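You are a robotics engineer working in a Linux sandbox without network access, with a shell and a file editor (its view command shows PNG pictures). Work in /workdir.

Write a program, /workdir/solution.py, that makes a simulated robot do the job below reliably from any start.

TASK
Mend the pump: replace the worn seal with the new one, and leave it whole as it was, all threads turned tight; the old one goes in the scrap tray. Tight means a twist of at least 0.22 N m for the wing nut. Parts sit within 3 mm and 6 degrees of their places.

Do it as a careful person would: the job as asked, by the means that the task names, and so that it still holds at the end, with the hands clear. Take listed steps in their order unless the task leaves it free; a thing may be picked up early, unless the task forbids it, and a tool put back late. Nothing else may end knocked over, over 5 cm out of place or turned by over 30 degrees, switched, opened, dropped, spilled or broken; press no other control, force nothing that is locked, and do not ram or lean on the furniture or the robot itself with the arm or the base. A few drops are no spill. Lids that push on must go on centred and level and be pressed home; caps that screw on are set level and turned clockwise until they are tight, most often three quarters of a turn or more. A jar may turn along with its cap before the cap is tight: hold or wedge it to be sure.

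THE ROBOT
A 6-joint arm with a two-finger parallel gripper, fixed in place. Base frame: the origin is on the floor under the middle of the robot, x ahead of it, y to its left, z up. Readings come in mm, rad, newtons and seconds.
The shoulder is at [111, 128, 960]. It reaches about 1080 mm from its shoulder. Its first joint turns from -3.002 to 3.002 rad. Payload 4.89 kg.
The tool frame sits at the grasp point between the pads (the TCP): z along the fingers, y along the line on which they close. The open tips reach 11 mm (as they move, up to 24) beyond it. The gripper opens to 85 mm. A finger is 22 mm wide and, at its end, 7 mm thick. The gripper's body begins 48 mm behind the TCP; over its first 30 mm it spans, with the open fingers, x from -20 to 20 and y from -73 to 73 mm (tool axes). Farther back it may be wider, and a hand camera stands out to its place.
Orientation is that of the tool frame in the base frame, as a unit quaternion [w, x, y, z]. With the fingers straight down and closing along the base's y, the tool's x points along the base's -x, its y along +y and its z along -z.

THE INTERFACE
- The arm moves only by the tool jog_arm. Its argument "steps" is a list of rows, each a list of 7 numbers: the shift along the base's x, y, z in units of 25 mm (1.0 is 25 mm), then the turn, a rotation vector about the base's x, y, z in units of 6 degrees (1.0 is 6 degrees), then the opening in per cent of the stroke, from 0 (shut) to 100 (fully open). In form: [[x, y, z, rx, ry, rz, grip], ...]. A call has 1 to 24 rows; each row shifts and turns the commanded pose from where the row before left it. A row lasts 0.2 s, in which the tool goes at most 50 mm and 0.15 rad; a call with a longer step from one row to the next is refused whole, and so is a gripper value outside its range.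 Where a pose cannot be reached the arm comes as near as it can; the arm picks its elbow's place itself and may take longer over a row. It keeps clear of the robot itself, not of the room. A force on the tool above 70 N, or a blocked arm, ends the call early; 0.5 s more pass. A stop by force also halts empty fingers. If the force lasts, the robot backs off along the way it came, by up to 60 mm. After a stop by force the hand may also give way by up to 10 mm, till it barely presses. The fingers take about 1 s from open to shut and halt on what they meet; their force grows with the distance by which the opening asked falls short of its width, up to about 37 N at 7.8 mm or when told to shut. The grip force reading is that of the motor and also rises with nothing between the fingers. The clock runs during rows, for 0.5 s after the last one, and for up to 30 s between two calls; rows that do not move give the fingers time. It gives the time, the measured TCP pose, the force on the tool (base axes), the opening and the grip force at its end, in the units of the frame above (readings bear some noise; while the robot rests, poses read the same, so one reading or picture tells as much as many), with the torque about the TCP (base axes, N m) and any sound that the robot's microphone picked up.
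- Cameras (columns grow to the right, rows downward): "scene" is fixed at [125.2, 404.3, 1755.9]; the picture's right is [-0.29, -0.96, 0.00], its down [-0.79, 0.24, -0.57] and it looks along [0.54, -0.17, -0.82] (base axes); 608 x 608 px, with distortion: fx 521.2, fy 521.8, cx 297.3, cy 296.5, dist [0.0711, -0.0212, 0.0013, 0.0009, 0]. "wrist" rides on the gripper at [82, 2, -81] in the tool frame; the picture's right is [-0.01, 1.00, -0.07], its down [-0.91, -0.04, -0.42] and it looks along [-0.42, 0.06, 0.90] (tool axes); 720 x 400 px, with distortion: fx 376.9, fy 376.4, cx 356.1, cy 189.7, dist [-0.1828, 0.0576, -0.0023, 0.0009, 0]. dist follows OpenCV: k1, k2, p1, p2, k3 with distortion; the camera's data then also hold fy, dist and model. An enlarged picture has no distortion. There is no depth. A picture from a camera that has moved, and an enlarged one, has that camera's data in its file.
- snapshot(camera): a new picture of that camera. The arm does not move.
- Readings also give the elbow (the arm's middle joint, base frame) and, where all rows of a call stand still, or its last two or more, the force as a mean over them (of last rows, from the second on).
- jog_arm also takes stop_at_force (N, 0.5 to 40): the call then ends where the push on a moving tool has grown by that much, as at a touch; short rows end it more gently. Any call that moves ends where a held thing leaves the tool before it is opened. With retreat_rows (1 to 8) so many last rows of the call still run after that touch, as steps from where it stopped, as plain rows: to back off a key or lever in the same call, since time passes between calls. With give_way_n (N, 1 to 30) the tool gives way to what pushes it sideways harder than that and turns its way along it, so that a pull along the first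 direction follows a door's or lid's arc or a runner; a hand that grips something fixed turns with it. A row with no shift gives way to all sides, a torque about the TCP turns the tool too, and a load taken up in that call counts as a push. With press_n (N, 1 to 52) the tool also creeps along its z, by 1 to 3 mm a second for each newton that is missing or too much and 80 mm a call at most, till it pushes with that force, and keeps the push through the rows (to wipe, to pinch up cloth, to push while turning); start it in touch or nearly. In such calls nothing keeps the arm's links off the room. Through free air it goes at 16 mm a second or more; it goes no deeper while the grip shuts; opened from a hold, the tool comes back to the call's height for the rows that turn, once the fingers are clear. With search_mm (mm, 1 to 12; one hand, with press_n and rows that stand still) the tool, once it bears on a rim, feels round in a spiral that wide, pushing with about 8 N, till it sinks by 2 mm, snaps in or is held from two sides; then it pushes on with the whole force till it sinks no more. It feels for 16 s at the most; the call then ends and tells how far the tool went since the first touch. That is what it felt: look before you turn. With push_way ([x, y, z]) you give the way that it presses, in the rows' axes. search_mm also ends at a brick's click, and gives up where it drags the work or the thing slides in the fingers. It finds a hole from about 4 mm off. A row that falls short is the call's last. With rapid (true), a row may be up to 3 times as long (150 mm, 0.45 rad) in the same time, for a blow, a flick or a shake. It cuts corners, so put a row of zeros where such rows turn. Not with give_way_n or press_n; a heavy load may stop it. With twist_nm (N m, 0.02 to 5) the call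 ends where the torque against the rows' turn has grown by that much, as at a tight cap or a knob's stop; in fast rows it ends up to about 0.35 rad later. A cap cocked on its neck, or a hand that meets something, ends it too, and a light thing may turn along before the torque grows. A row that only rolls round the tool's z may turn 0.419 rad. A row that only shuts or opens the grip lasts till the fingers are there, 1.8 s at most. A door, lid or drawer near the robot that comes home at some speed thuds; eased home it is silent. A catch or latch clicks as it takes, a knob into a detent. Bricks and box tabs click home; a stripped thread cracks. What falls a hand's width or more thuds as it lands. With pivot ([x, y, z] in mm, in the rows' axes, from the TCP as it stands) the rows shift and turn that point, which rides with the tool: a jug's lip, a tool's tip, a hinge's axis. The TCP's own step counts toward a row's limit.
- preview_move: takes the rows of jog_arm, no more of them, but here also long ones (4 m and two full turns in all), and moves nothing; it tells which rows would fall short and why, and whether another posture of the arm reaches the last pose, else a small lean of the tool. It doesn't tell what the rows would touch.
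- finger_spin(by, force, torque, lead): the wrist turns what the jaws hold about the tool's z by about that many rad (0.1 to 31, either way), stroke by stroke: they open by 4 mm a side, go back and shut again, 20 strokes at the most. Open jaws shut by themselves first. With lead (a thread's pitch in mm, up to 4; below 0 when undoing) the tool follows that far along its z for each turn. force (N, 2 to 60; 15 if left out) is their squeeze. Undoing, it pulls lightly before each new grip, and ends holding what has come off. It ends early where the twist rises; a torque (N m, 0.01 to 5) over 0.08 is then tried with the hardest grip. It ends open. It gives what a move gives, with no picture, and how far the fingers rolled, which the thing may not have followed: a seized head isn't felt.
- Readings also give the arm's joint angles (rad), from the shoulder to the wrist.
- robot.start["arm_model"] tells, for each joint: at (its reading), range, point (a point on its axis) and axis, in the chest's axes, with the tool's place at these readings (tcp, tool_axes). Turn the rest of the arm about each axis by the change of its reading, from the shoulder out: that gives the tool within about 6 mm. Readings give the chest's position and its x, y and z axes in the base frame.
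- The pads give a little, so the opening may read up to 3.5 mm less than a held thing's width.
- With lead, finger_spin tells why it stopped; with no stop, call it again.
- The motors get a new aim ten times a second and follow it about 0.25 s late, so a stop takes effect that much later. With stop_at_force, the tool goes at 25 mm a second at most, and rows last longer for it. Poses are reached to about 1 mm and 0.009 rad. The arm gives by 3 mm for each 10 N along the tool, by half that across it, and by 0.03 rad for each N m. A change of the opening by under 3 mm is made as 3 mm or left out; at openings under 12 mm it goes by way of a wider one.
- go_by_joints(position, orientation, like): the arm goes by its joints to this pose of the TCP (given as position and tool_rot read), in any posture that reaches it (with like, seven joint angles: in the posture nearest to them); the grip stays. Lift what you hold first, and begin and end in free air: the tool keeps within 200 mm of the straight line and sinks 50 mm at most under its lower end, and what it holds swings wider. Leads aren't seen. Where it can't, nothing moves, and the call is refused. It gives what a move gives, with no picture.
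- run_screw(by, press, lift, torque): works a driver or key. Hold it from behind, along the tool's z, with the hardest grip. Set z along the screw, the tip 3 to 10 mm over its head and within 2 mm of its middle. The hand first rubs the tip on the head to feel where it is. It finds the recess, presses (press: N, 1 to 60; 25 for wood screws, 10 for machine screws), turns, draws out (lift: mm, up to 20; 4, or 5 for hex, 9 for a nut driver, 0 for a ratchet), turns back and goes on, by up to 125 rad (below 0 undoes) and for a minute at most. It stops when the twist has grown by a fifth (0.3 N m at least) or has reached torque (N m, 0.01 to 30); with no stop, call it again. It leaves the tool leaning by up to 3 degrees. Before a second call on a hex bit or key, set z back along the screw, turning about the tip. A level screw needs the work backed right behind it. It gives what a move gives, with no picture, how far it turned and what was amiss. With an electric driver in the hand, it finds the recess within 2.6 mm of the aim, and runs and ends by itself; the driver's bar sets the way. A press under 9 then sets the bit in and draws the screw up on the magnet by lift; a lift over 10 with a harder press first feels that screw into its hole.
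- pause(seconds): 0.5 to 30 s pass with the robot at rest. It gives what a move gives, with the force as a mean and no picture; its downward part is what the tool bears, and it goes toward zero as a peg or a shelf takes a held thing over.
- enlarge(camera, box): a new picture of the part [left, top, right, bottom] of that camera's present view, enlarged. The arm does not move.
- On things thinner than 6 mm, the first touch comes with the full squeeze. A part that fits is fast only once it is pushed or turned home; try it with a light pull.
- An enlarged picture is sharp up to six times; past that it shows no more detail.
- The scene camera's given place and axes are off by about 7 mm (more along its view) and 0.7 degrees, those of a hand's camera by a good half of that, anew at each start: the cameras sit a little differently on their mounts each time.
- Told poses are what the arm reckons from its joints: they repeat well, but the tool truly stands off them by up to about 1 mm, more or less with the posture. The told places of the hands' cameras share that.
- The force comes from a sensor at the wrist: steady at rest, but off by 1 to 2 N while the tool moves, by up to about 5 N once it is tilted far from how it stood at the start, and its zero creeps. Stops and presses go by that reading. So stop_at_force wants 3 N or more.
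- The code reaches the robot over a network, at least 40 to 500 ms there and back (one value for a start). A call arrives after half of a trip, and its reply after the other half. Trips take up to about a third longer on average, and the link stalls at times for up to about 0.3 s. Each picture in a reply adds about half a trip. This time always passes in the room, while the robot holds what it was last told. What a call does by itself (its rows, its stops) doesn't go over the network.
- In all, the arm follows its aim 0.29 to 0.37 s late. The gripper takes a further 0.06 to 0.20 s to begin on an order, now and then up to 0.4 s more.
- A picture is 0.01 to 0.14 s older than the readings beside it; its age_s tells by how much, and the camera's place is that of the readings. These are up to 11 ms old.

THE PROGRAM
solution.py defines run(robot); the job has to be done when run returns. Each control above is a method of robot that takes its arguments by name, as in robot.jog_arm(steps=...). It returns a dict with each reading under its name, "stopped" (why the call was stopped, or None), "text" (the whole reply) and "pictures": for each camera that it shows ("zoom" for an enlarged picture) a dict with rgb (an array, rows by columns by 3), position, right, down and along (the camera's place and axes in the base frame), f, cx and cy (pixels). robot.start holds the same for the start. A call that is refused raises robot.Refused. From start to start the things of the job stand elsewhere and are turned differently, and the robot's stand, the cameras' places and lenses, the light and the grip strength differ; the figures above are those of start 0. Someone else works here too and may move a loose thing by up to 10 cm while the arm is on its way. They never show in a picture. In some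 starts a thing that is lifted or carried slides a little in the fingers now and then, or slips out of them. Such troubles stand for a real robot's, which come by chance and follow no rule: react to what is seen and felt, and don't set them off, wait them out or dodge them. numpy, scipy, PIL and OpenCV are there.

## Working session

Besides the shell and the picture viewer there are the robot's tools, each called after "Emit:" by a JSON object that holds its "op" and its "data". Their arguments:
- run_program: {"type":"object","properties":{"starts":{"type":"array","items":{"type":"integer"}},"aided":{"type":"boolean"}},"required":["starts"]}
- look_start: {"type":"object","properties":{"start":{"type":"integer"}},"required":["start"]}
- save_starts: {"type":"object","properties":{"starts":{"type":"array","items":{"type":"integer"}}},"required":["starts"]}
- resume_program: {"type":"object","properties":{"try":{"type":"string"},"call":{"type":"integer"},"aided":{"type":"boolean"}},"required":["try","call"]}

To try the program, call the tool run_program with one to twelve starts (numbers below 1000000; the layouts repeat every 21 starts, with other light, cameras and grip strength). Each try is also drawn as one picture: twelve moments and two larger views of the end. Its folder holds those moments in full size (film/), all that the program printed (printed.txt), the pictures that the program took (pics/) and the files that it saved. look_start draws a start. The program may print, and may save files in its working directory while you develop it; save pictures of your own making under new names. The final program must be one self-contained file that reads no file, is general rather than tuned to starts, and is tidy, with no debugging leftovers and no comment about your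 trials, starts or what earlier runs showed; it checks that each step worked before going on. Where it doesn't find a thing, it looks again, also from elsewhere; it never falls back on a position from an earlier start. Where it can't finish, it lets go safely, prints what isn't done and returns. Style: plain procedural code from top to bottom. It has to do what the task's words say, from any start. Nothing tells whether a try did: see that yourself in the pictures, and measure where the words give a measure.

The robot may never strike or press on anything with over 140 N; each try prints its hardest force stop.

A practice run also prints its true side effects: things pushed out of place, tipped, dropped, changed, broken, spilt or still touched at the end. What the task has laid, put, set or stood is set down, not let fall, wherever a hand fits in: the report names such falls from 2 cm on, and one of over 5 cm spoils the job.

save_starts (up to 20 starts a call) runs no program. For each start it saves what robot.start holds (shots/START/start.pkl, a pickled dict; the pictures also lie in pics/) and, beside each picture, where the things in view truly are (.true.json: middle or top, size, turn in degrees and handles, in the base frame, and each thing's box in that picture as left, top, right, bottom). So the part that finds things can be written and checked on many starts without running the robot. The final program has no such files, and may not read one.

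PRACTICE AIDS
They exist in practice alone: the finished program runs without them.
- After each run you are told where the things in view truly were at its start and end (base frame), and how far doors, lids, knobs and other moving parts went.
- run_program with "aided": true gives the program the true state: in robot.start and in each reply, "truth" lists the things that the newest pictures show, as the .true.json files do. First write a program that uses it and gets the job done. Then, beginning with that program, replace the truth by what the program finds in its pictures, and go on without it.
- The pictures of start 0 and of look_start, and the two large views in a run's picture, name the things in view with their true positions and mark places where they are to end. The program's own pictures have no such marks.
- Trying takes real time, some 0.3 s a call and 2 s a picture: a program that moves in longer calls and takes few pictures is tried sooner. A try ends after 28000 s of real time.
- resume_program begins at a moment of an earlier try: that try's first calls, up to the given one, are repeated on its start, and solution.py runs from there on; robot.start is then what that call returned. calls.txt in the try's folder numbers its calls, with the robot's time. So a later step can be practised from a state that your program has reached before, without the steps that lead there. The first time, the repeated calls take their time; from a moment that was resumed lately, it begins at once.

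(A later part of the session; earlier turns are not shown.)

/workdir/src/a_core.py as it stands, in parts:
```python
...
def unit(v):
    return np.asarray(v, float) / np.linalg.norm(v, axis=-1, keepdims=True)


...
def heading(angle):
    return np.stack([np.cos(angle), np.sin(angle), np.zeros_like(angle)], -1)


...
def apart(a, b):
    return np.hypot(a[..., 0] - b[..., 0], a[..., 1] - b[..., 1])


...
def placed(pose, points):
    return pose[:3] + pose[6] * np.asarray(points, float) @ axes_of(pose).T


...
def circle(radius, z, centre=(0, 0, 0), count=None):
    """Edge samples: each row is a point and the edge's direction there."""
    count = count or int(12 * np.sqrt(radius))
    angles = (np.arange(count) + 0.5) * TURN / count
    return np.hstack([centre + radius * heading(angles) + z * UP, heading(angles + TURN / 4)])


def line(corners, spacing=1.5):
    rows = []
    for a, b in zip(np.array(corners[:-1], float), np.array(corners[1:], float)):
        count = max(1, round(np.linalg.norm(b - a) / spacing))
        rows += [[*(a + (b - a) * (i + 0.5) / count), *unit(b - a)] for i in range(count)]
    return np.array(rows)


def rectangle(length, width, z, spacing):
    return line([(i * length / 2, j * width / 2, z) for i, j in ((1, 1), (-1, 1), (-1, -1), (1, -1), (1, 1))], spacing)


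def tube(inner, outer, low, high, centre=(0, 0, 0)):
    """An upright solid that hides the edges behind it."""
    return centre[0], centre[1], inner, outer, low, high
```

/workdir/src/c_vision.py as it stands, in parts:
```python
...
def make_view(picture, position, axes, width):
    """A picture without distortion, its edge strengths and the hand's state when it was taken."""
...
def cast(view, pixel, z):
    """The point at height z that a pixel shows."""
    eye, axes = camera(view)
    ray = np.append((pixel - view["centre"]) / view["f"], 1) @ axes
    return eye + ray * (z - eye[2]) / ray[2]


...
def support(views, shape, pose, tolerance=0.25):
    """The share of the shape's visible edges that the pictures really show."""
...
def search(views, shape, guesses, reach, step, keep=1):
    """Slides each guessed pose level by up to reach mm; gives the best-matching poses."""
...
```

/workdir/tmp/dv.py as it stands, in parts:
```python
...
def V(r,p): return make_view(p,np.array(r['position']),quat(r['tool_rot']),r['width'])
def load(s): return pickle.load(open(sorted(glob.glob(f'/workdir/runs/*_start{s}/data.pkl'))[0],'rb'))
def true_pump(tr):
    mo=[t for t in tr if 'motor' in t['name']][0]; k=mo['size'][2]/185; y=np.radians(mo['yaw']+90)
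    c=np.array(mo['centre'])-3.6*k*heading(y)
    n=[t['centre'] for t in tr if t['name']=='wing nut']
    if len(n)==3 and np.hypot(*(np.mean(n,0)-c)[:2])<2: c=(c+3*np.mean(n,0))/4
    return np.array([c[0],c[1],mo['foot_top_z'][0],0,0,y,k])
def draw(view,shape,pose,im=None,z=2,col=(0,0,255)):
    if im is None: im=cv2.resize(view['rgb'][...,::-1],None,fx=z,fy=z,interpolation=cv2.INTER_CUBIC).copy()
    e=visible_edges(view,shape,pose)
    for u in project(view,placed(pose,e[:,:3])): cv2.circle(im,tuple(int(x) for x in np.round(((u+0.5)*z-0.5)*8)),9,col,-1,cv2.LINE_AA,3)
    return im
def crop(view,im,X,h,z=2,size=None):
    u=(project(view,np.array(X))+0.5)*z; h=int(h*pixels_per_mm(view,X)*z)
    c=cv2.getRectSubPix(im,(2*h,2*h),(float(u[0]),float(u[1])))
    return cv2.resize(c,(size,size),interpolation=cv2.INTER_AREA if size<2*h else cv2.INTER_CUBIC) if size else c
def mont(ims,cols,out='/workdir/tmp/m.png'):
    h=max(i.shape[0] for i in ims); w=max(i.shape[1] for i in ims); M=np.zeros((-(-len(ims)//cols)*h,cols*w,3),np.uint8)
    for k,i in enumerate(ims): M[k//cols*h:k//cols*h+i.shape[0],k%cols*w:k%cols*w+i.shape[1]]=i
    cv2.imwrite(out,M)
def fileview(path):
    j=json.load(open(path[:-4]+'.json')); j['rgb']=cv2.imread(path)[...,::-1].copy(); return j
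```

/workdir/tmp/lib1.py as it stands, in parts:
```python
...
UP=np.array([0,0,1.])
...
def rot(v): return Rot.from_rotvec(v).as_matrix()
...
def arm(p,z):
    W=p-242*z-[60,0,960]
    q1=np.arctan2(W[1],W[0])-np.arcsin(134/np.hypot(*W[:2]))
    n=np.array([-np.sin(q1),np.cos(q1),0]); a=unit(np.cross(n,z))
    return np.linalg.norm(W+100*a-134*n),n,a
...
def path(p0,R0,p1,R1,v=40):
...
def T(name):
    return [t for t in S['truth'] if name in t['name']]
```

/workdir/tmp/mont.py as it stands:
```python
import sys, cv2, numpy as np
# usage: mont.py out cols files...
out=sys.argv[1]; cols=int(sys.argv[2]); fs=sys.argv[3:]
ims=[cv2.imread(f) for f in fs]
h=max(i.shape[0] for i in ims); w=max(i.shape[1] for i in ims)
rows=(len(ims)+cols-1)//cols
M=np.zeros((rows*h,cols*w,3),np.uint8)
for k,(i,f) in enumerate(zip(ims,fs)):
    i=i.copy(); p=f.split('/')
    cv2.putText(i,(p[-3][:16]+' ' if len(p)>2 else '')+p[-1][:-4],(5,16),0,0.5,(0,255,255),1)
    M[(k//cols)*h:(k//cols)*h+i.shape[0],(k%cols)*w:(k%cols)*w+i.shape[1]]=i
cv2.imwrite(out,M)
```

View /workdir/tmp/m.png

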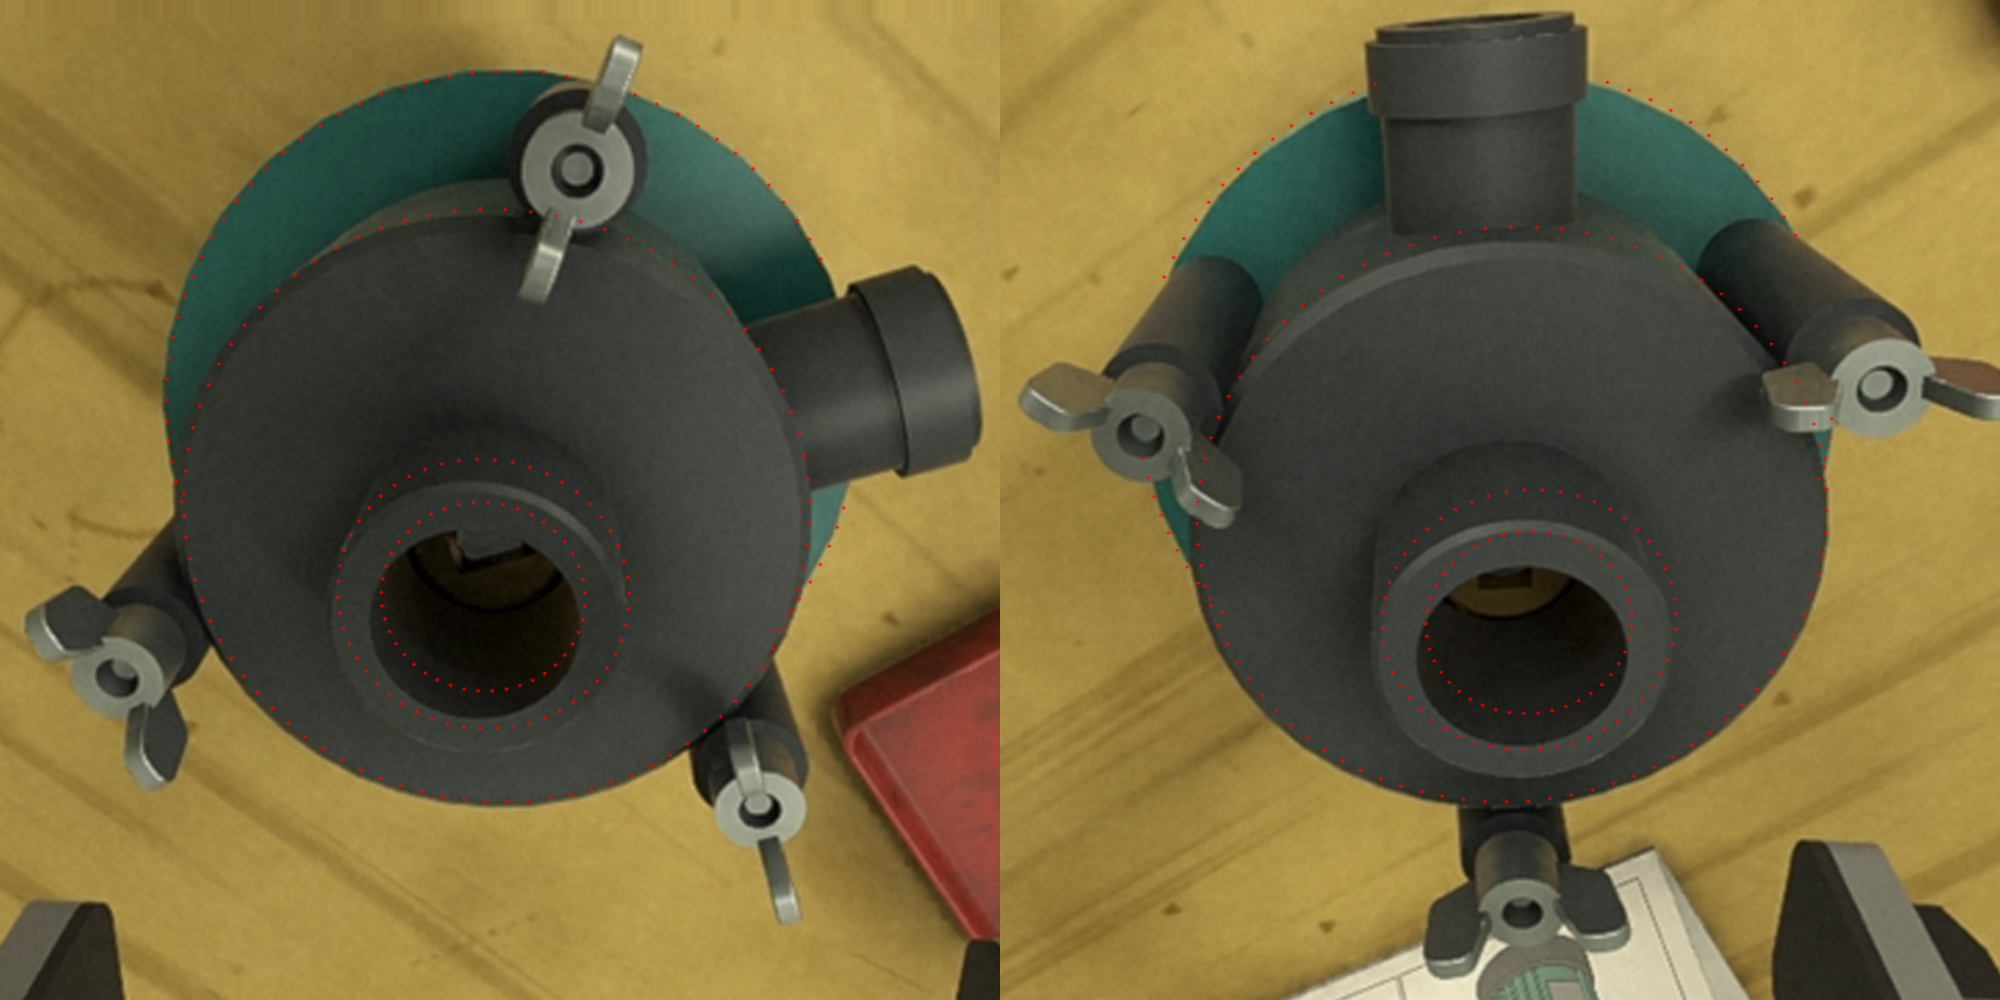

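```bash
cd /workdir && cat > tmp/t1.py <<'E'
exec(open('/workdir/tmp/dv.py').read())
G={'flange':(71,119.3),'body':(49.9,175),'inlet':(20.1,203),'bore':(14.35,204)}
def shape(G):
    st=[60.3*heading(i*TURN/3) for i in range(3)]
    return dict(edges=np.vstack([circle(*g) for g in G.values()]),solids=[tube(0,50,121,174.5),tube(14.35,19.5,170,202.5)]+[tube(0,9,121,190,s) for s in st]+[tube(0,17,132,165,(-65,0,0))])
ims=[]; DS={s:load(s) for s in range(12)}; VS={}
for it in range(2):
  acc={n:[] for n in G}
  for s,D in DS.items():
    vs=[V(*x) for x in D['cal']]; t=true_pump(D['start']['truth']); arm['bias']=np.zeros(6)
    sh=shape(G); t0=time.time()
    A=[];b=[]
    for v in vs:
        q=search([v],sh,[t],12,1)[0]; X=placed(q,[0,0,200]); d=unit(X-v['eye']); M=np.eye(3)-np.outer(d,d)
        A.append(np.hstack([M,-M@v['axes'].T])); b.append(M@(X-placed(t,[0,0,200])))
    x=np.linalg.lstsq(np.vstack(A+[np.diag([.01,.01,.02,.2,.2,.2])]),np.concatenate(b+[np.zeros(6)]),rcond=None)[0]
    p=t.copy(); p[:3]+=x[:3]; arm['bias'][:3]=x[3:]
    p=fit(vs,sh,p,[1,1,3,0,0,0,0.01],2,[1,1,1,.001,.001,.001])
    p=fit(vs,sh,p,[5,5,5,0,0,0,0.05],0.8,[4,4,4,.008,.008,.008])
    bt=vs[0]['hand'][1].T@(arm['bias'][:3]@vs[0]['axes'])
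    if it: print(s,(p-t)[:3],'k %.3f %.3f'%(p[6],t[6]),bt,np.degrees(arm['bias'][3:]),np.array([support([v],sh,p) for v in vs]))
    for n,g in G.items():
        one=dict(sh,edges=circle(g[0],g[1]))
        q=fit(vs,one,p,[1,1,30,0,0,0,0.1],0.8)
        acc[n].append([*(q-p)[:2],g[0]*q[6]/t[6],(q[2]+g[1]*q[6])/t[6],support(vs,one,q)])
    if s==1: ims=[crop(v,draw(v,sh,p,z=3),placed(p,[0,0,160]),85,3,900) for v in vs[2:4]]
  zb=np.array(acc['bore'])[:,3]
  for n in G:
    a=np.array(acc[n]); a[:,3]+=204-zb; print(n,np.median(a,0),a.std(0)); G[n]=tuple(np.median(a,0)[2:4])
mont(ims,2)
E
python3 tmp/t1.py
```

```text
flange [  0.04   0.01  70.76 119.39   0.86] [0.23 0.15 0.81 2.06 0.25]
body [ -0.02   0.01  49.54 175.74   0.75] [0.05 0.02 0.71 0.89 0.06]
inlet [ -0.1   -0.05  20.76 203.14   0.72] [0.17 0.09 0.4  0.64 0.08]
bore [  0.03  -0.02  14.3  204.     0.99] [0.05 0.03 0.1  0.   0.01]
0 [-0.39 -0.27  5.86] k 1.037 1.038 [-2.71  0.98  0.19] [-0.49 -0.12 -0.01] [0.83 0.83 0.81 0.83 0.84 0.91]
1 [ 0.05 -0.25  3.84] k 0.970 0.973 [ 5.18  0.51 -2.92] [-0.08 -0.38  0.05] [0.86 0.82 0.75 0.8  0.87 0.84]
2 [0.22 0.52 8.11] k 0.929 0.935 [-0.29 -0.04 -0.93] [-0.16  0.12 -0.08] [0.8  0.73 0.72 0.84 0.8  0.77]
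3 [-1.25 -0.43 -2.45] k 0.992 0.995 [-4.77  4.3   1.38] [-0.16 -0.11  0.17] [0.83 0.8  0.75 0.8  0.86 0.84]
4 [ 0.38 -0.05 -4.26] k 0.884 0.886 [ 0.47  0.63 -0.99] [-0.27 -0.02  0.18] [0.86 0.75 0.78 0.84 0.83 0.8 ]
5 [ 0.05 -0.16 -3.16] k 0.998 1.000 [-3.52 -1.62 -0.19] [ 0.08 -0.22  0.05] [0.82 0.85 0.81 0.76 0.77 0.93]
6 [-0.45  0.76  0.59] k 0.906 0.908 [ 0.75 -0.59 -2.03] [-0.75 -0.35 -0.09] [0.79 0.75 0.79 0.81 0.85 0.85]
7 [ 0.11 -0.07  3.16] k 0.951 0.951 [ 3.06  2.58 -0.79] [-0.16  0.13  0.23] [0.71 0.84 0.78 0.78 0.74 0.81]
8 [0.14 0.19 5.96] k 0.968 0.978 [-1.21  1.63  0.05] [-0.11 -0.02  0.28] [0.83 0.74 0.79 0.81 0.79 0.83]
9 [ 0.04 -0.39 -1.83] k 0.934 0.935 [ 2.51 -0.38  0.65] [0.22 0.   0.1 ] [0.8  0.91 0.81 0.84 0.85 0.86]
10 [-0.16 -0.31 -7.16] k 0.927 0.924 [4.79 2.31 0.23] [-0.4  -0.14 -0.11] [0.75 0.78 0.75 0.8  0.74 0.83]
11 [ 0.41  0.51 -0.19] k 0.962 0.962 [ 4.57  0.17 -0.38] [ 0.08 -0.24  0.49] [0.85 0.86 0.84 0.81 0.82 0.83]
flange [  0.05   0.07  70.63 119.68   0.89] [0.09 0.07 0.24 0.45 0.05]
body [ -0.02   0.02  49.39 175.88   0.73] [0.04 0.04 0.15 0.14 0.03]
inlet [ -0.07  -0.06  20.83 203.05   0.76] [0.07 0.06 0.06 0.09 0.04]
bore [  0.03  -0.    14.3  204.     0.99] [0.04 0.03 0.1  0.   0.01]
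```

View /workdir/tmp/m.png

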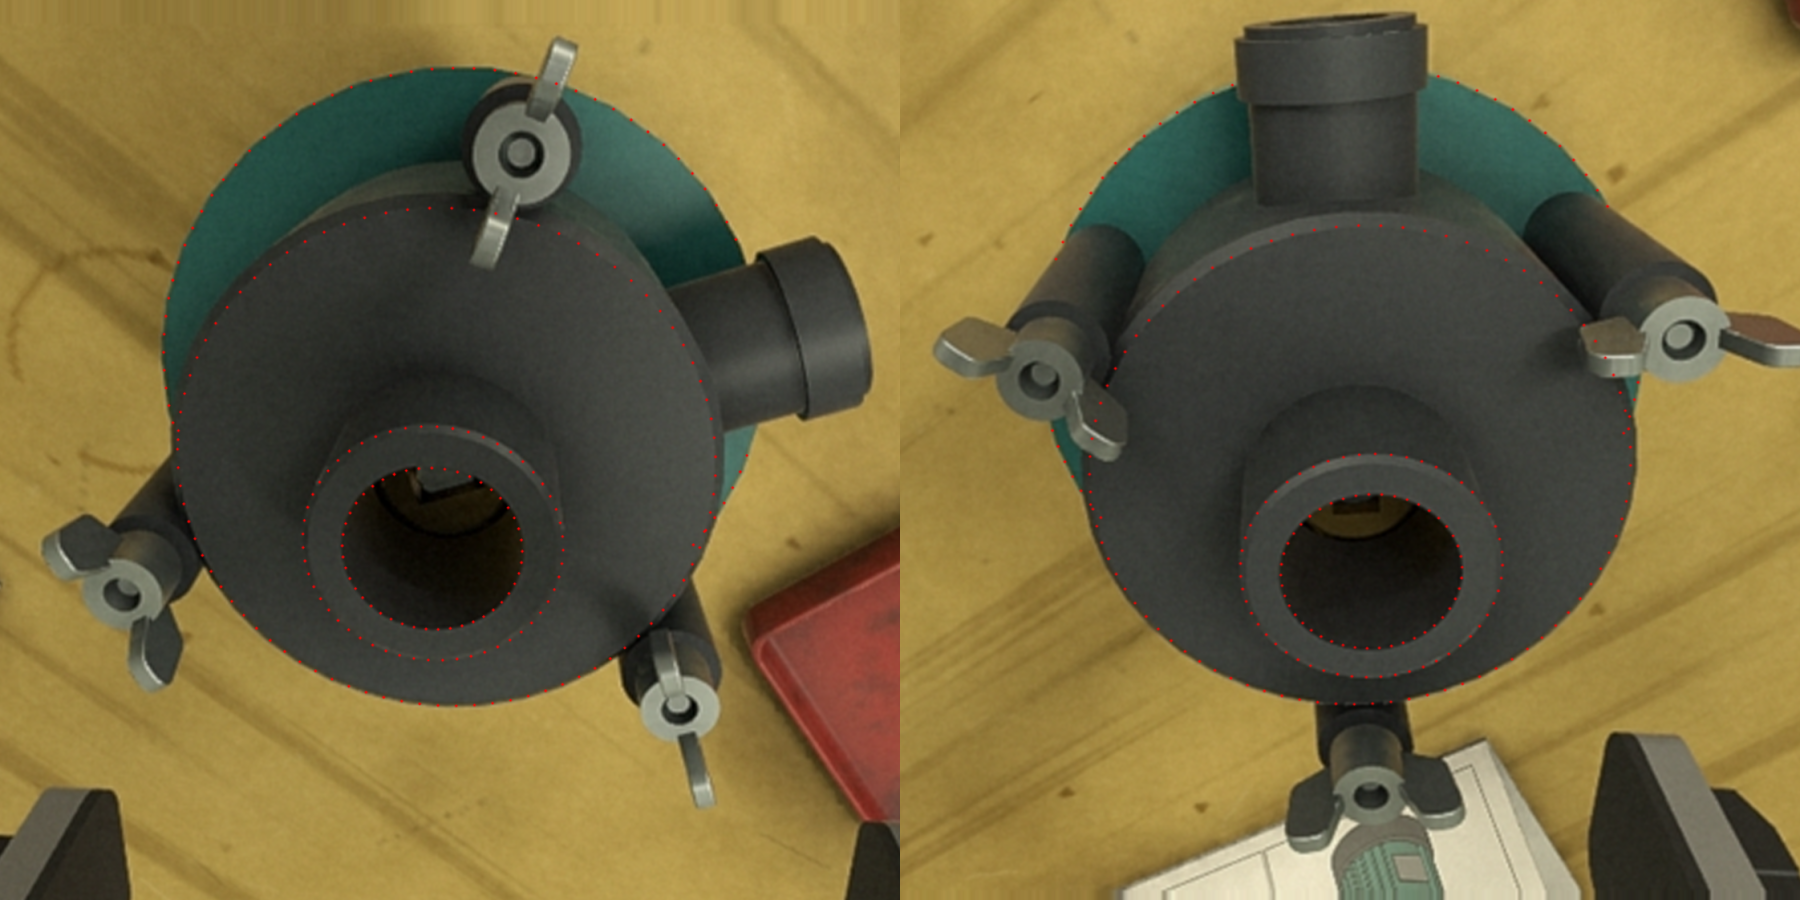

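```bash
cd /workdir && cat > tmp/t2.py <<'E'
exec(open('/workdir/tmp/dv.py').read())
G={'flange':(70.7,119.7),'body':(50.5,174.5),'body2':(48.9,176),'inlet':(20.85,203.05),'bore':(14.3,204)}
def shape(G):
    st=[60.3*heading(i*TURN/3) for i in range(3)]
    return dict(edges=np.vstack([circle(*g) for g in G.values()]),solids=[tube(0,50,121,174.5),tube(14.35,19.5,170,202.5)]+[tube(0,9,121,190,s) for s in st]+[tube(0,17,132,165,(-65,0,0))])
W=[(5.2,11),(10,19.5),(13,21),(16,19.5),(17,16),(13,6),(7,2)]
NUT=dict(edges=np.vstack([circle(7.15,11),circle(3.3,11),circle(7.15,0)]+[line([(i*x,j*1.6,z) for x,z in W]) for i in(1,-1) for j in (1,-1)]),solids=[tube(3.3,7.15,0,10.8)])
ims=[]; acc={n:[] for n in list(G)+['hub','hole','R']}
for s in range(12):
    D=load(s)
    vs=[V(*x) for x in D['cal']]; t=true_pump(D['start']['truth']); arm['bias']=np.zeros(6)
    sh=shape(G); t0=time.time()
    A=[];b=[]
    for v in vs:
        q=search([v],sh,[t],12,1)[0]; X=placed(q,[0,0,200]); d=unit(X-v['eye']); M=np.eye(3)-np.outer(d,d)
        A.append(np.hstack([M,-M@v['axes'].T])); b.append(M@(X-placed(t,[0,0,200])))
    x=np.linalg.lstsq(np.vstack(A+[np.diag([.01,.01,.02,.2,.2,.2])]),np.concatenate(b+[np.zeros(6)]),rcond=None)[0]
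    p=t.copy(); p[:3]+=x[:3]; arm['bias'][:3]=x[3:]
    p=fit(vs,sh,p,[1,1,3,0,0,0,0.01],2,[1,1,1,.001,.001,.001])
    p=fit(vs,sh,p,[5,5,5,0,0,0,0.05],0.8,[4,4,4,.008,.008,.008])
    print(s,'k %.4f %.4f'%(p[6],t[6]),np.degrees(arm['bias'][3:]))
    for n,g in G.items():
        one=dict(sh,edges=circle(g[0],g[1]))
        q=fit(vs,one,p,[1,1,30,0,0,0,0.1],0.4)
        acc[n].append([*(q-p)[:2],g[0]*q[6]/p[6],(q[2]+g[1]*q[6]-p[2])/p[6],support(vs,one,q)])
    dz=p[2]+204*p[6]-t[2]-204*t[6]
    for n in D['truth2']:
      if n['name']=='wing nut':
        q0=np.array([*(n['centre'][:2]+(p-t)[:2]),n['foot_top_z'][0]+dz,0,0,np.radians(n['yaw']),p[6]])
        for nm,r in (('hole',3.3),('hub',7.15)):
            one=dict(NUT,edges=circle(r,11)); q=fit(vs,one,q0,[1,1,3,0,0,0,0.1],1)
            acc[nm].append([*(q-q0)[:2],r*q[6]/p[6],(q[2]+11*q[6]-q0[2])/p[6],support(vs,one,q),(q[2]+11*q[6]-p[2])/p[6]])
        acc['R'].append([apart(q,p)/p[6]])
        if s==1: q[6]=p[6]; ims+=[crop(v,draw(v,NUT,q,z=4),placed(q,[0,0,11]),19,4,330) for v in vs[1:]]
for n in acc: a=np.array(acc[n]); print(n,np.median(a,0),a.std(0))
print(np.sort(np.array(acc['hub'])[:,5]))
mont(ims,5)
E
python3 tmp/t2.py
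```

```text
0 k 1.0469 1.0378 [-0.38 -0.11 -0.01]
1 k 0.9791 0.9730 [-0.03 -0.35  0.11]
2 k 0.9395 0.9351 [-0.06  0.08 -0.1 ]
3 k 1.0023 0.9946 [-0.12 -0.2   0.16]
4 k 0.8908 0.8865 [-0.33 -0.01  0.2 ]
5 k 1.0060 1.0000 [ 0.2  -0.31  0.12]
6 k 0.9138 0.9081 [-0.78 -0.35 -0.02]
7 k 0.9613 0.9514 [-0.16  0.1   0.27]
8 k 0.9786 0.9784 [-0.17 -0.09  0.36]
9 k 0.9427 0.9351 [0.14 0.   0.16]
10 k 0.9382 0.9243 [-0.36 -0.16 -0.11]
11 k 0.9731 0.9622 [ 0.1  -0.23  0.57]
flange [  0.05   0.08  70.13 120.57   0.88] [0.12 0.08 0.16 0.47 0.05]
body [ -0.05  -0.    51.08 173.35   0.85] [0.04 0.03 0.1  0.19 0.02]
body2 [ -0.04   0.03  49.06 176.14   0.73] [0.04 0.05 0.09 0.1  0.03]
inlet [ -0.09  -0.05  20.71 203.17   0.76] [0.07 0.06 0.03 0.15 0.04]
bore [  0.03  -0.01  14.2  204.1    0.99] [0.03 0.03 0.08 0.1  0.01]
hub [  0.1   -0.11   7.33  11.26   0.82 187.99] [0.32 0.27 0.07 0.52 0.03 0.67]
hole [  0.12  -0.07   3.35  11.07   0.94 187.76] [0.32 0.27 0.09 0.53 0.05 0.75]
R [59.9] [0.1]
[187.07 187.1  187.1  187.16 187.21 187.28 187.3  187.31 187.37 187.39 187.41 187.42 187.47 187.51 187.84 187.92 187.97 187.98 188.   188.07 188.17 188.17 188.23 188.24 188.5  188.5  188.51 188.54
 188.72 188.75 188.83 188.83 188.91 188.99 189.   189.59]
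```

View /workdir/tmp/m.png

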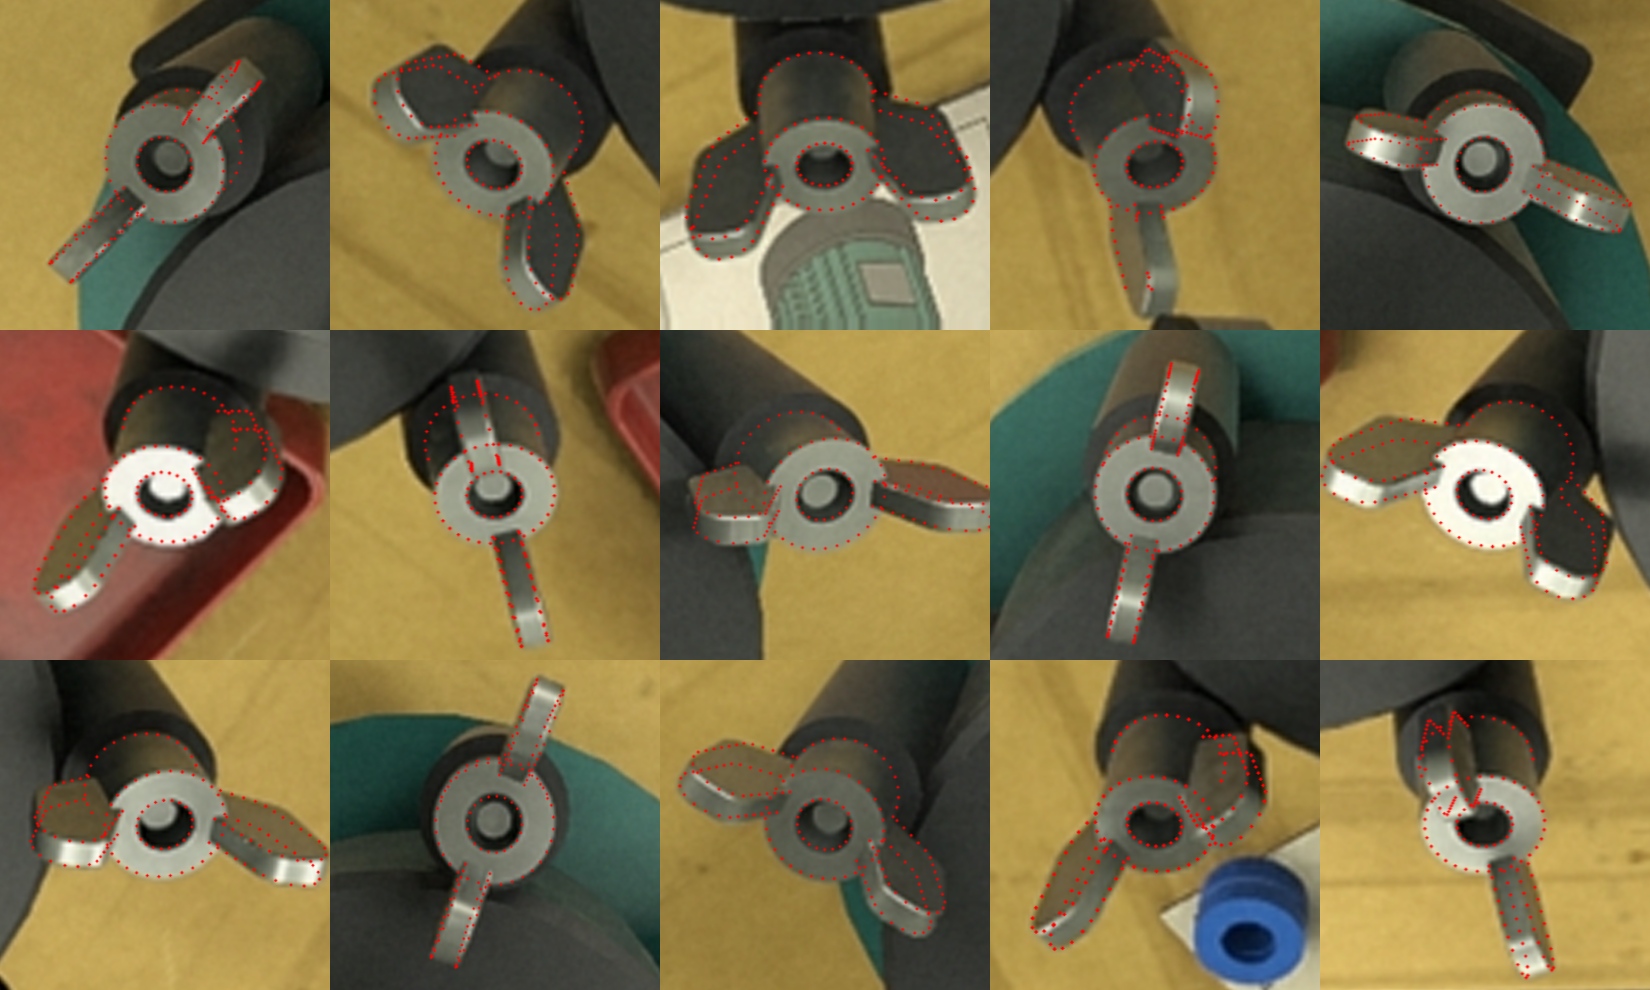

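```bash
cd /workdir && cat > tmp/t3.py <<'E'
exec(open('/workdir/tmp/dv.py').read())
for s in range(21):
    tr=[]
    for ss in (s,s+21):
        if os.path.exists(f'shots/{ss}'):
            tr=sum([json.load(open(f))['things'] for f in glob.glob(f'shots/{ss}/pics/*.true.json')],[])
            if ss<12: tr+=[t for t in load(ss)['truth2']+load(ss)['truth'] if 'leaf' in t['name']]
            if any('pump leaf' in t['name'] for t in tr): break
    p=true_pump(tr); L=[t for t in tr if 'pump leaf' in t['name']]; se=np.array([t for t in tr if 'new seal' in t['name']][0]['centre'])
    if L:
        L=L[0]; R=rot(UP*np.radians(L['yaw']))
        print(s,L['size'],L['tilt'],'pump',((p[:3]-L['centre'])@R)[:2],'seal',((se-L['centre'])@R)[:2])
E
python3 tmp/t3.py; ls runs/009_start5 runs/009_start5/film; python3 tmp/mont.py tmp/m.png 3 $(ls runs/009_start5/film/*.png | sed -n '3p;6p;9p')
```

```text
1 [403.0, 185.0, 255.0] 0 pump [-239.99 -307.55] seal [ -24.26 -410.94]
2 [447.0, 205.0, 282.0] 0 pump [-120.61 -224.51] seal [  66.24 -334.15]
3 [416.0, 191.0, 263.0] 0 pump [  14.5  -367.27] seal [ 109.83 -195.32]
4 [422.0, 193.0, 266.0] 0 pump [-246.46 -243.42] seal [  60.49 -277.9 ]
5 [438.0, 201.0, 277.0] 0 pump [ -97.85 -299.61] seal [  53.63 -343.92]
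6 [393.0, 180.0, 248.0] 0 pump [-378.24 -179.58] seal [ -16.42 -220.45]
7 [397.0, 182.0, 251.0] 0 pump [-296.88 -224.26] seal [ -65.17 -280.02]
8 [412.0, 189.0, 260.0] 0 pump [ -66.51 -372.58] seal [ 116.89 -265.18]
9 [441.0, 202.0, 279.0] 0 pump [-254.4  -289.45] seal [  60.92 -227.06]
10 [452.0, 207.0, 286.0] 0 pump [-215.21 -195.87] seal [ -90.44 -215.7 ]
11 [392.0, 180.0, 247.0] 0 pump [ -88.92 -222.91] seal [ 107.69 -355.57]
runs/009_start5:
calls.txt
film
film.png
pics
printed.txt
solution.py

runs/009_start5/film:
00_280s.png
01_295s.png
02_295s.png
03_312s.png
04_322s.png
05_322s.png
06_339s.png
07_339s.png
08_357s.png
09_378s.png
10_378s.png
11_396s.png
```

View /workdir/tmp/m.png

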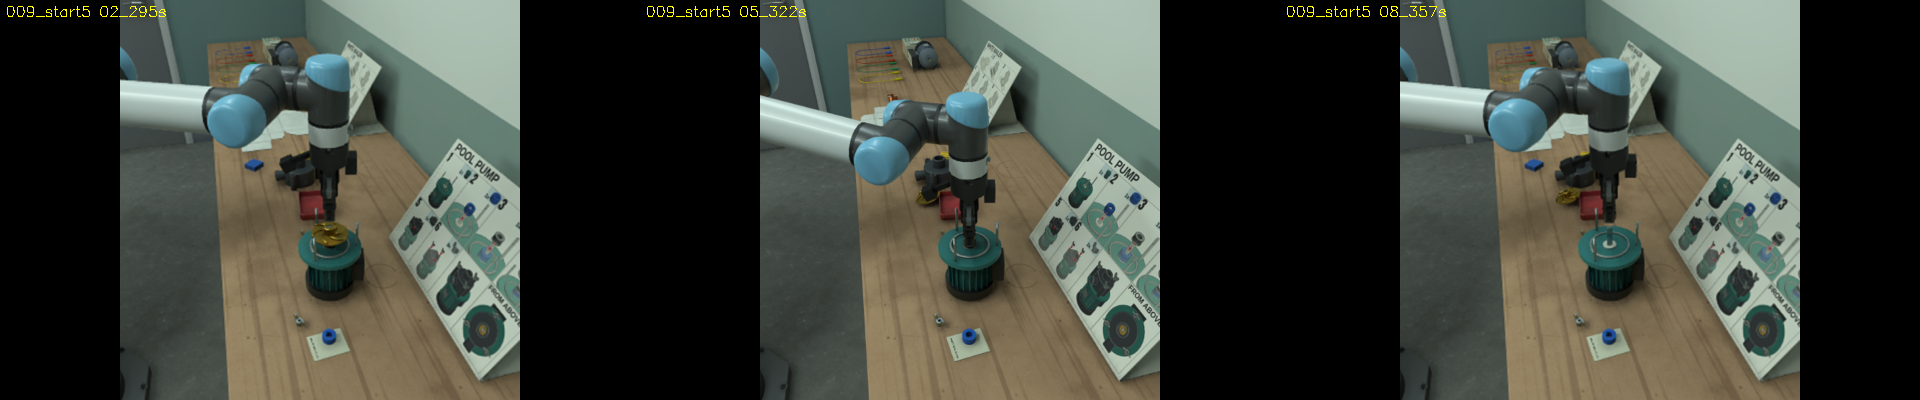

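```bash
cd /workdir && cat > src/b_shapes.py <<'E'

# The parts at scale 1, each about its own foot. The pump's x points at the stud opposite the spout.
STUDS = 60.3 * heading(np.arange(3) * TURN / 3)
SEAT = {"seal": 124.3, "spring": 138.6, "impeller": 152.9, "casing": 121.0, "nut": 176.0}
SHAFT_TOP, STUD_TOP, INLET_TOP = 172.0, 185.0, 204.0
WING = [(5.2, 11), (10, 19.5), (13, 21), (16, 19.5), (17, 16), (13, 6)]
SPOUT = [(np.cos(a), np.sin(a)) for a in np.linspace(0, np.pi, 9)]
SHAFT = [(4, 4.1), (-4, 4.1), (-5.5, 2), (-5.9, 0), (-5.5, -2), (-4, -4.1), (4, -4.1), (5.5, -2), (5.9, 0),
         (5.5, 2), (4, 4.1)]

NUT = {"edges": np.vstack([circle(7.35, 11), circle(3.35, 11), circle(7.35, 0)]
                          + [line([(i * x, y, z) for x, z in WING], 2) for i in (1, -1) for y in (1.6, -1.6)]),
       "solids": [tube(3.35, 7.35, 0, 10.8)]}
CASING = {"edges": np.vstack([circle(51.45, 52.3), circle(49.4, 54.9), circle(20.85, 82.05), circle(14.3, 83)]
                             + [circle(radius, 55, stud) for stud in STUDS for radius in (9, 3.3)]
                             + [line([(x, 15.5 * c, 27 + 15.5 * s) for c, s in SPOUT], 3) for x in (-68, -78)]),
          "solids": [tube(0, 51.45, 0, 52), tube(14.3, 20.85, 50, 82)] + [tube(0, 9, 0, 54.8, stud) for stud in STUDS]}
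IMPELLER = {"edges": np.vstack([circle(40.5, 3.3), circle(12.3, 20), rectangle(13.6, 9.6, 20.9, 0.7)]),
            "solids": [tube(0, 12.3, 0, 20)]}
SPRING = {"edges": np.vstack([circle(13.65, 14.3), circle(6.7, 14.3), circle(13.65, 0)]),
          "solids": [tube(6.7, 13.65, 0, 14.1)]}
SEAL = {"edges": np.vstack([circle(14.4, 14.3), circle(7.3, 14.3), circle(14.4, 0)]),
        "solids": [tube(7.3, 14.4, 0, 14.1)]}
WHOLE_PUMP = {"edges": np.vstack([circle(70.6, 120), circle(51.45, 173.3), circle(49.4, 175.9),
                                  circle(20.85, 203.05), circle(14.3, INLET_TOP)]),
              "solids": [tube(0, 51.45, 121, 173), tube(14.3, 20.85, 170, 203), tube(0, 17, 132, 165, (-65, 0))]
              + [tube(0, 9, 121, 190, stud) for stud in STUDS]}
OPEN_PUMP = {"edges": np.vstack([circle(70.6, 120), circle(43, 123), circle(46, 123),
                                 line([(x, y, SHAFT_TOP) for x, y in SHAFT], 0.7)]
                                + [circle(2.2, STUD_TOP, stud) for stud in STUDS]),
             "solids": [tube(0, 14, 121, 150)] + [tube(0, 3, 121, 184, stud) for stud in STUDS]}

E
cat >> tmp/dv.py <<'E'
def devcal(s):
    D=load(s); vs=[V(*x) for x in D['cal']]; t=true_pump(D['start']['truth']); arm['bias']=np.zeros(6); sh=WHOLE_PUMP
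    A=[];b=[]
    for v in vs:
        q=search([v],sh,[t],12,1)[0]; X=placed(q,[0,0,200]); d=unit(X-v['eye']); M=np.eye(3)-np.outer(d,d)
        A.append(np.hstack([M,-M@v['axes'].T])); b.append(M@(X-placed(t,[0,0,200])))
    x=np.linalg.lstsq(np.vstack(A+[np.diag([.01,.01,.02,.2,.2,.2])]),np.concatenate(b+[np.zeros(6)]),rcond=None)[0]
    p=t.copy(); p[:3]+=x[:3]; arm['bias'][:3]=x[3:]
    p=fit(vs,sh,p,[1,1,3,0,0,0,0.01],2,[1,1,1,.001,.001,.001])
    p=fit(vs,sh,p,[5,5,5,0,0,0,0.05],0.8,[4,4,4,.008,.008,.008])
    dz=t[2]+150*t[6]-p[2]-150*p[6]; p[2]+=dz; arm['bias'][:3]+=vs[0]['axes']@(-dz*vs[0]['hand'][1][:,2])
    p=fit(vs,sh,p,[5,5,0,0,0,0,0],0.8,[4,4,4,.008,.008,.008])
    return p,vs
E
cat > tmp/t4.py <<'E'
exec(open('/workdir/tmp/dv.py').read())
p,vs=devcal(5); print(p,p[6])
v0=vs[0]; Rm=v0['axes']@v0['hand'][1]; tm=v0['axes']@(v0['hand'][0]-v0['eye'])
def FV(run,n,w=42):
    j=fileview(glob.glob(f'runs/{run}_start5/pics/{n}*.png')[0]); ax=np.array([j['right'],j['down'],j['along']])
    return make_view(j,j['position']+tm@ax,ax.T@Rm,w)
for r in ('007','008','009'): print(r,[os.path.basename(f)[:5] for f in sorted(glob.glob(f'runs/{r}_start5/pics/*.png')) if json.load(open(f[:-4]+'.json'))['position'][2]<1300])
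ims=[]
def show(v,sh,q,name,doubt,sl=1.5,reach=8,yaws=[0]):
    q=search([v],sh,[q+[0,0,0,0,0,y,0] for y in yaws],reach,0.7)[0]; q=fit([v],sh,q,doubt,sl); print(name,q,q[6],support([v],sh,q)); ims.append(draw(v,sh,q,z=1)); return q
def at(v,u,z,h): X=cast(v,np.array(u),z+h); return np.array([X[0],X[1],z,0,0,p[5],p[6]])
v=FV('009',215); show(v,SPRING,at(v,(380,167),p[2],14.3),'spring',[5,5,0,0,0,0,.05])
v=FV('009',248); show(v,SEAL,at(v,(368,180),p[2]+2,14.3),'seal',[5,5,0,0,0,0,.05])
v=FV('007',154,30); show(v,NUT,at(v,(368,175),p[2],11),'nut',[5,5,0,0,0,1,.05],yaws=np.arange(18)*np.pi/18)
v=FV('008',181); q=p.copy(); q[2]+=152.9; show(v,IMPELLER,q,'imp',[5,5,0,0,0,1,.05])
v=FV('009',244); show(v,OPEN_PUMP,p,'open',[5,5,0,0,0,1,0])
v=FV('008',197,25); show(v,OPEN_PUMP,p,'open',[5,5,0,0,0,1,0])
v=FV('007',164,41); q=p.copy(); q[:3]=v['hand'][0]-86*UP; show(v,CASING,q,'casing',[5,5,5,.05,.05,1,0])
v=FV('009',207,27); q=p.copy(); q[:3]=v['hand'][0]-24.4*UP; print(q); show(v,SPRING,q,'spring',[5,5,5,.05,.05,0,0])
v=FV('009',254,25); q=p.copy(); q[:3]=v['hand'][0]-25*UP; print(q); show(v,SEAL,q,'seal',[5,5,5,.05,.05,0,0])
mont(ims,3)
E
python3 tmp/t4.py
```

```text
[876.47 234.73 741.28   0.     0.     0.38   1.  ] 0.9981627613147573
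007 ['000_w', '007_w', '011_w', '013_w', '017_w', '020_w', '024_w', '048_w', '056_w', '057_z', '064_w', '068_w', '070_w', '074_w', '076_w', '080_w', '102_w', '109_w', '110_z', '116_w', '120_w', '122_w', '125_w', '128_w', '131_w', '146_w', '153_w', '154_z', '157_w', '160_w', '164_w']
008 ['174_w', '177_w', '178_w', '179_z', '180_w', '181_z', '185_w', '186_w', '187_z', '189_w', '191_w', '193_w', '197_w']
009 ['190_w', '191_z', '194_w', '195_z', '196_w', '197_z', '203_w', '206_w', '207_z', '213_w', '215_z', '218_w', '219_z', '223_w', '232_w', '233_z', '240_w', '243_w', '244_z', '247_w', '248_z', '253_w', '254_z', '261_w', '264_w', '266_w', '268_w', '270_w', '272_w']
spring [849.17 370.88 741.28   0.     0.     0.38   0.99] 0.987055358600992 0.90625
seal [935.14  87.55 743.28   0.     0.     0.38   0.99] 0.9929027270840672 0.98989898989899
nut [861.2   99.82 741.28   0.     0.     2.72   1.  ] 1.0011796174320309 0.7164179104477612
imp [875.9  235.1  894.18   0.     0.     0.39   0.99] 0.9917408382658501 0.6283185840707964
open [875.11 234.64 741.28   0.     0.     0.38   1.  ] 0.9981627613147573 0.4864864864864865
open [876.53 234.79 741.28   0.     0.     0.38   1.  ] 0.9981627613147573 0.36363636363636365
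casing [876.25 235.03 941.11  -0.     0.     0.38   1.  ] 0.9981627613147573 0.520618556701031
[876.25 234.96 938.93   0.     0.     0.38   1.  ]
spring [877.45 235.55 937.43   0.01  -0.01   0.38   1.  ] 0.9981627613147573 0.974025974025974
[935.21  87.82 792.76   0.     0.     0.38   1.  ]
seal [938.48  89.72 788.94  -0.01  -0.05   0.38   1.  ] 0.9981627613147573 0.6615384615384615
```

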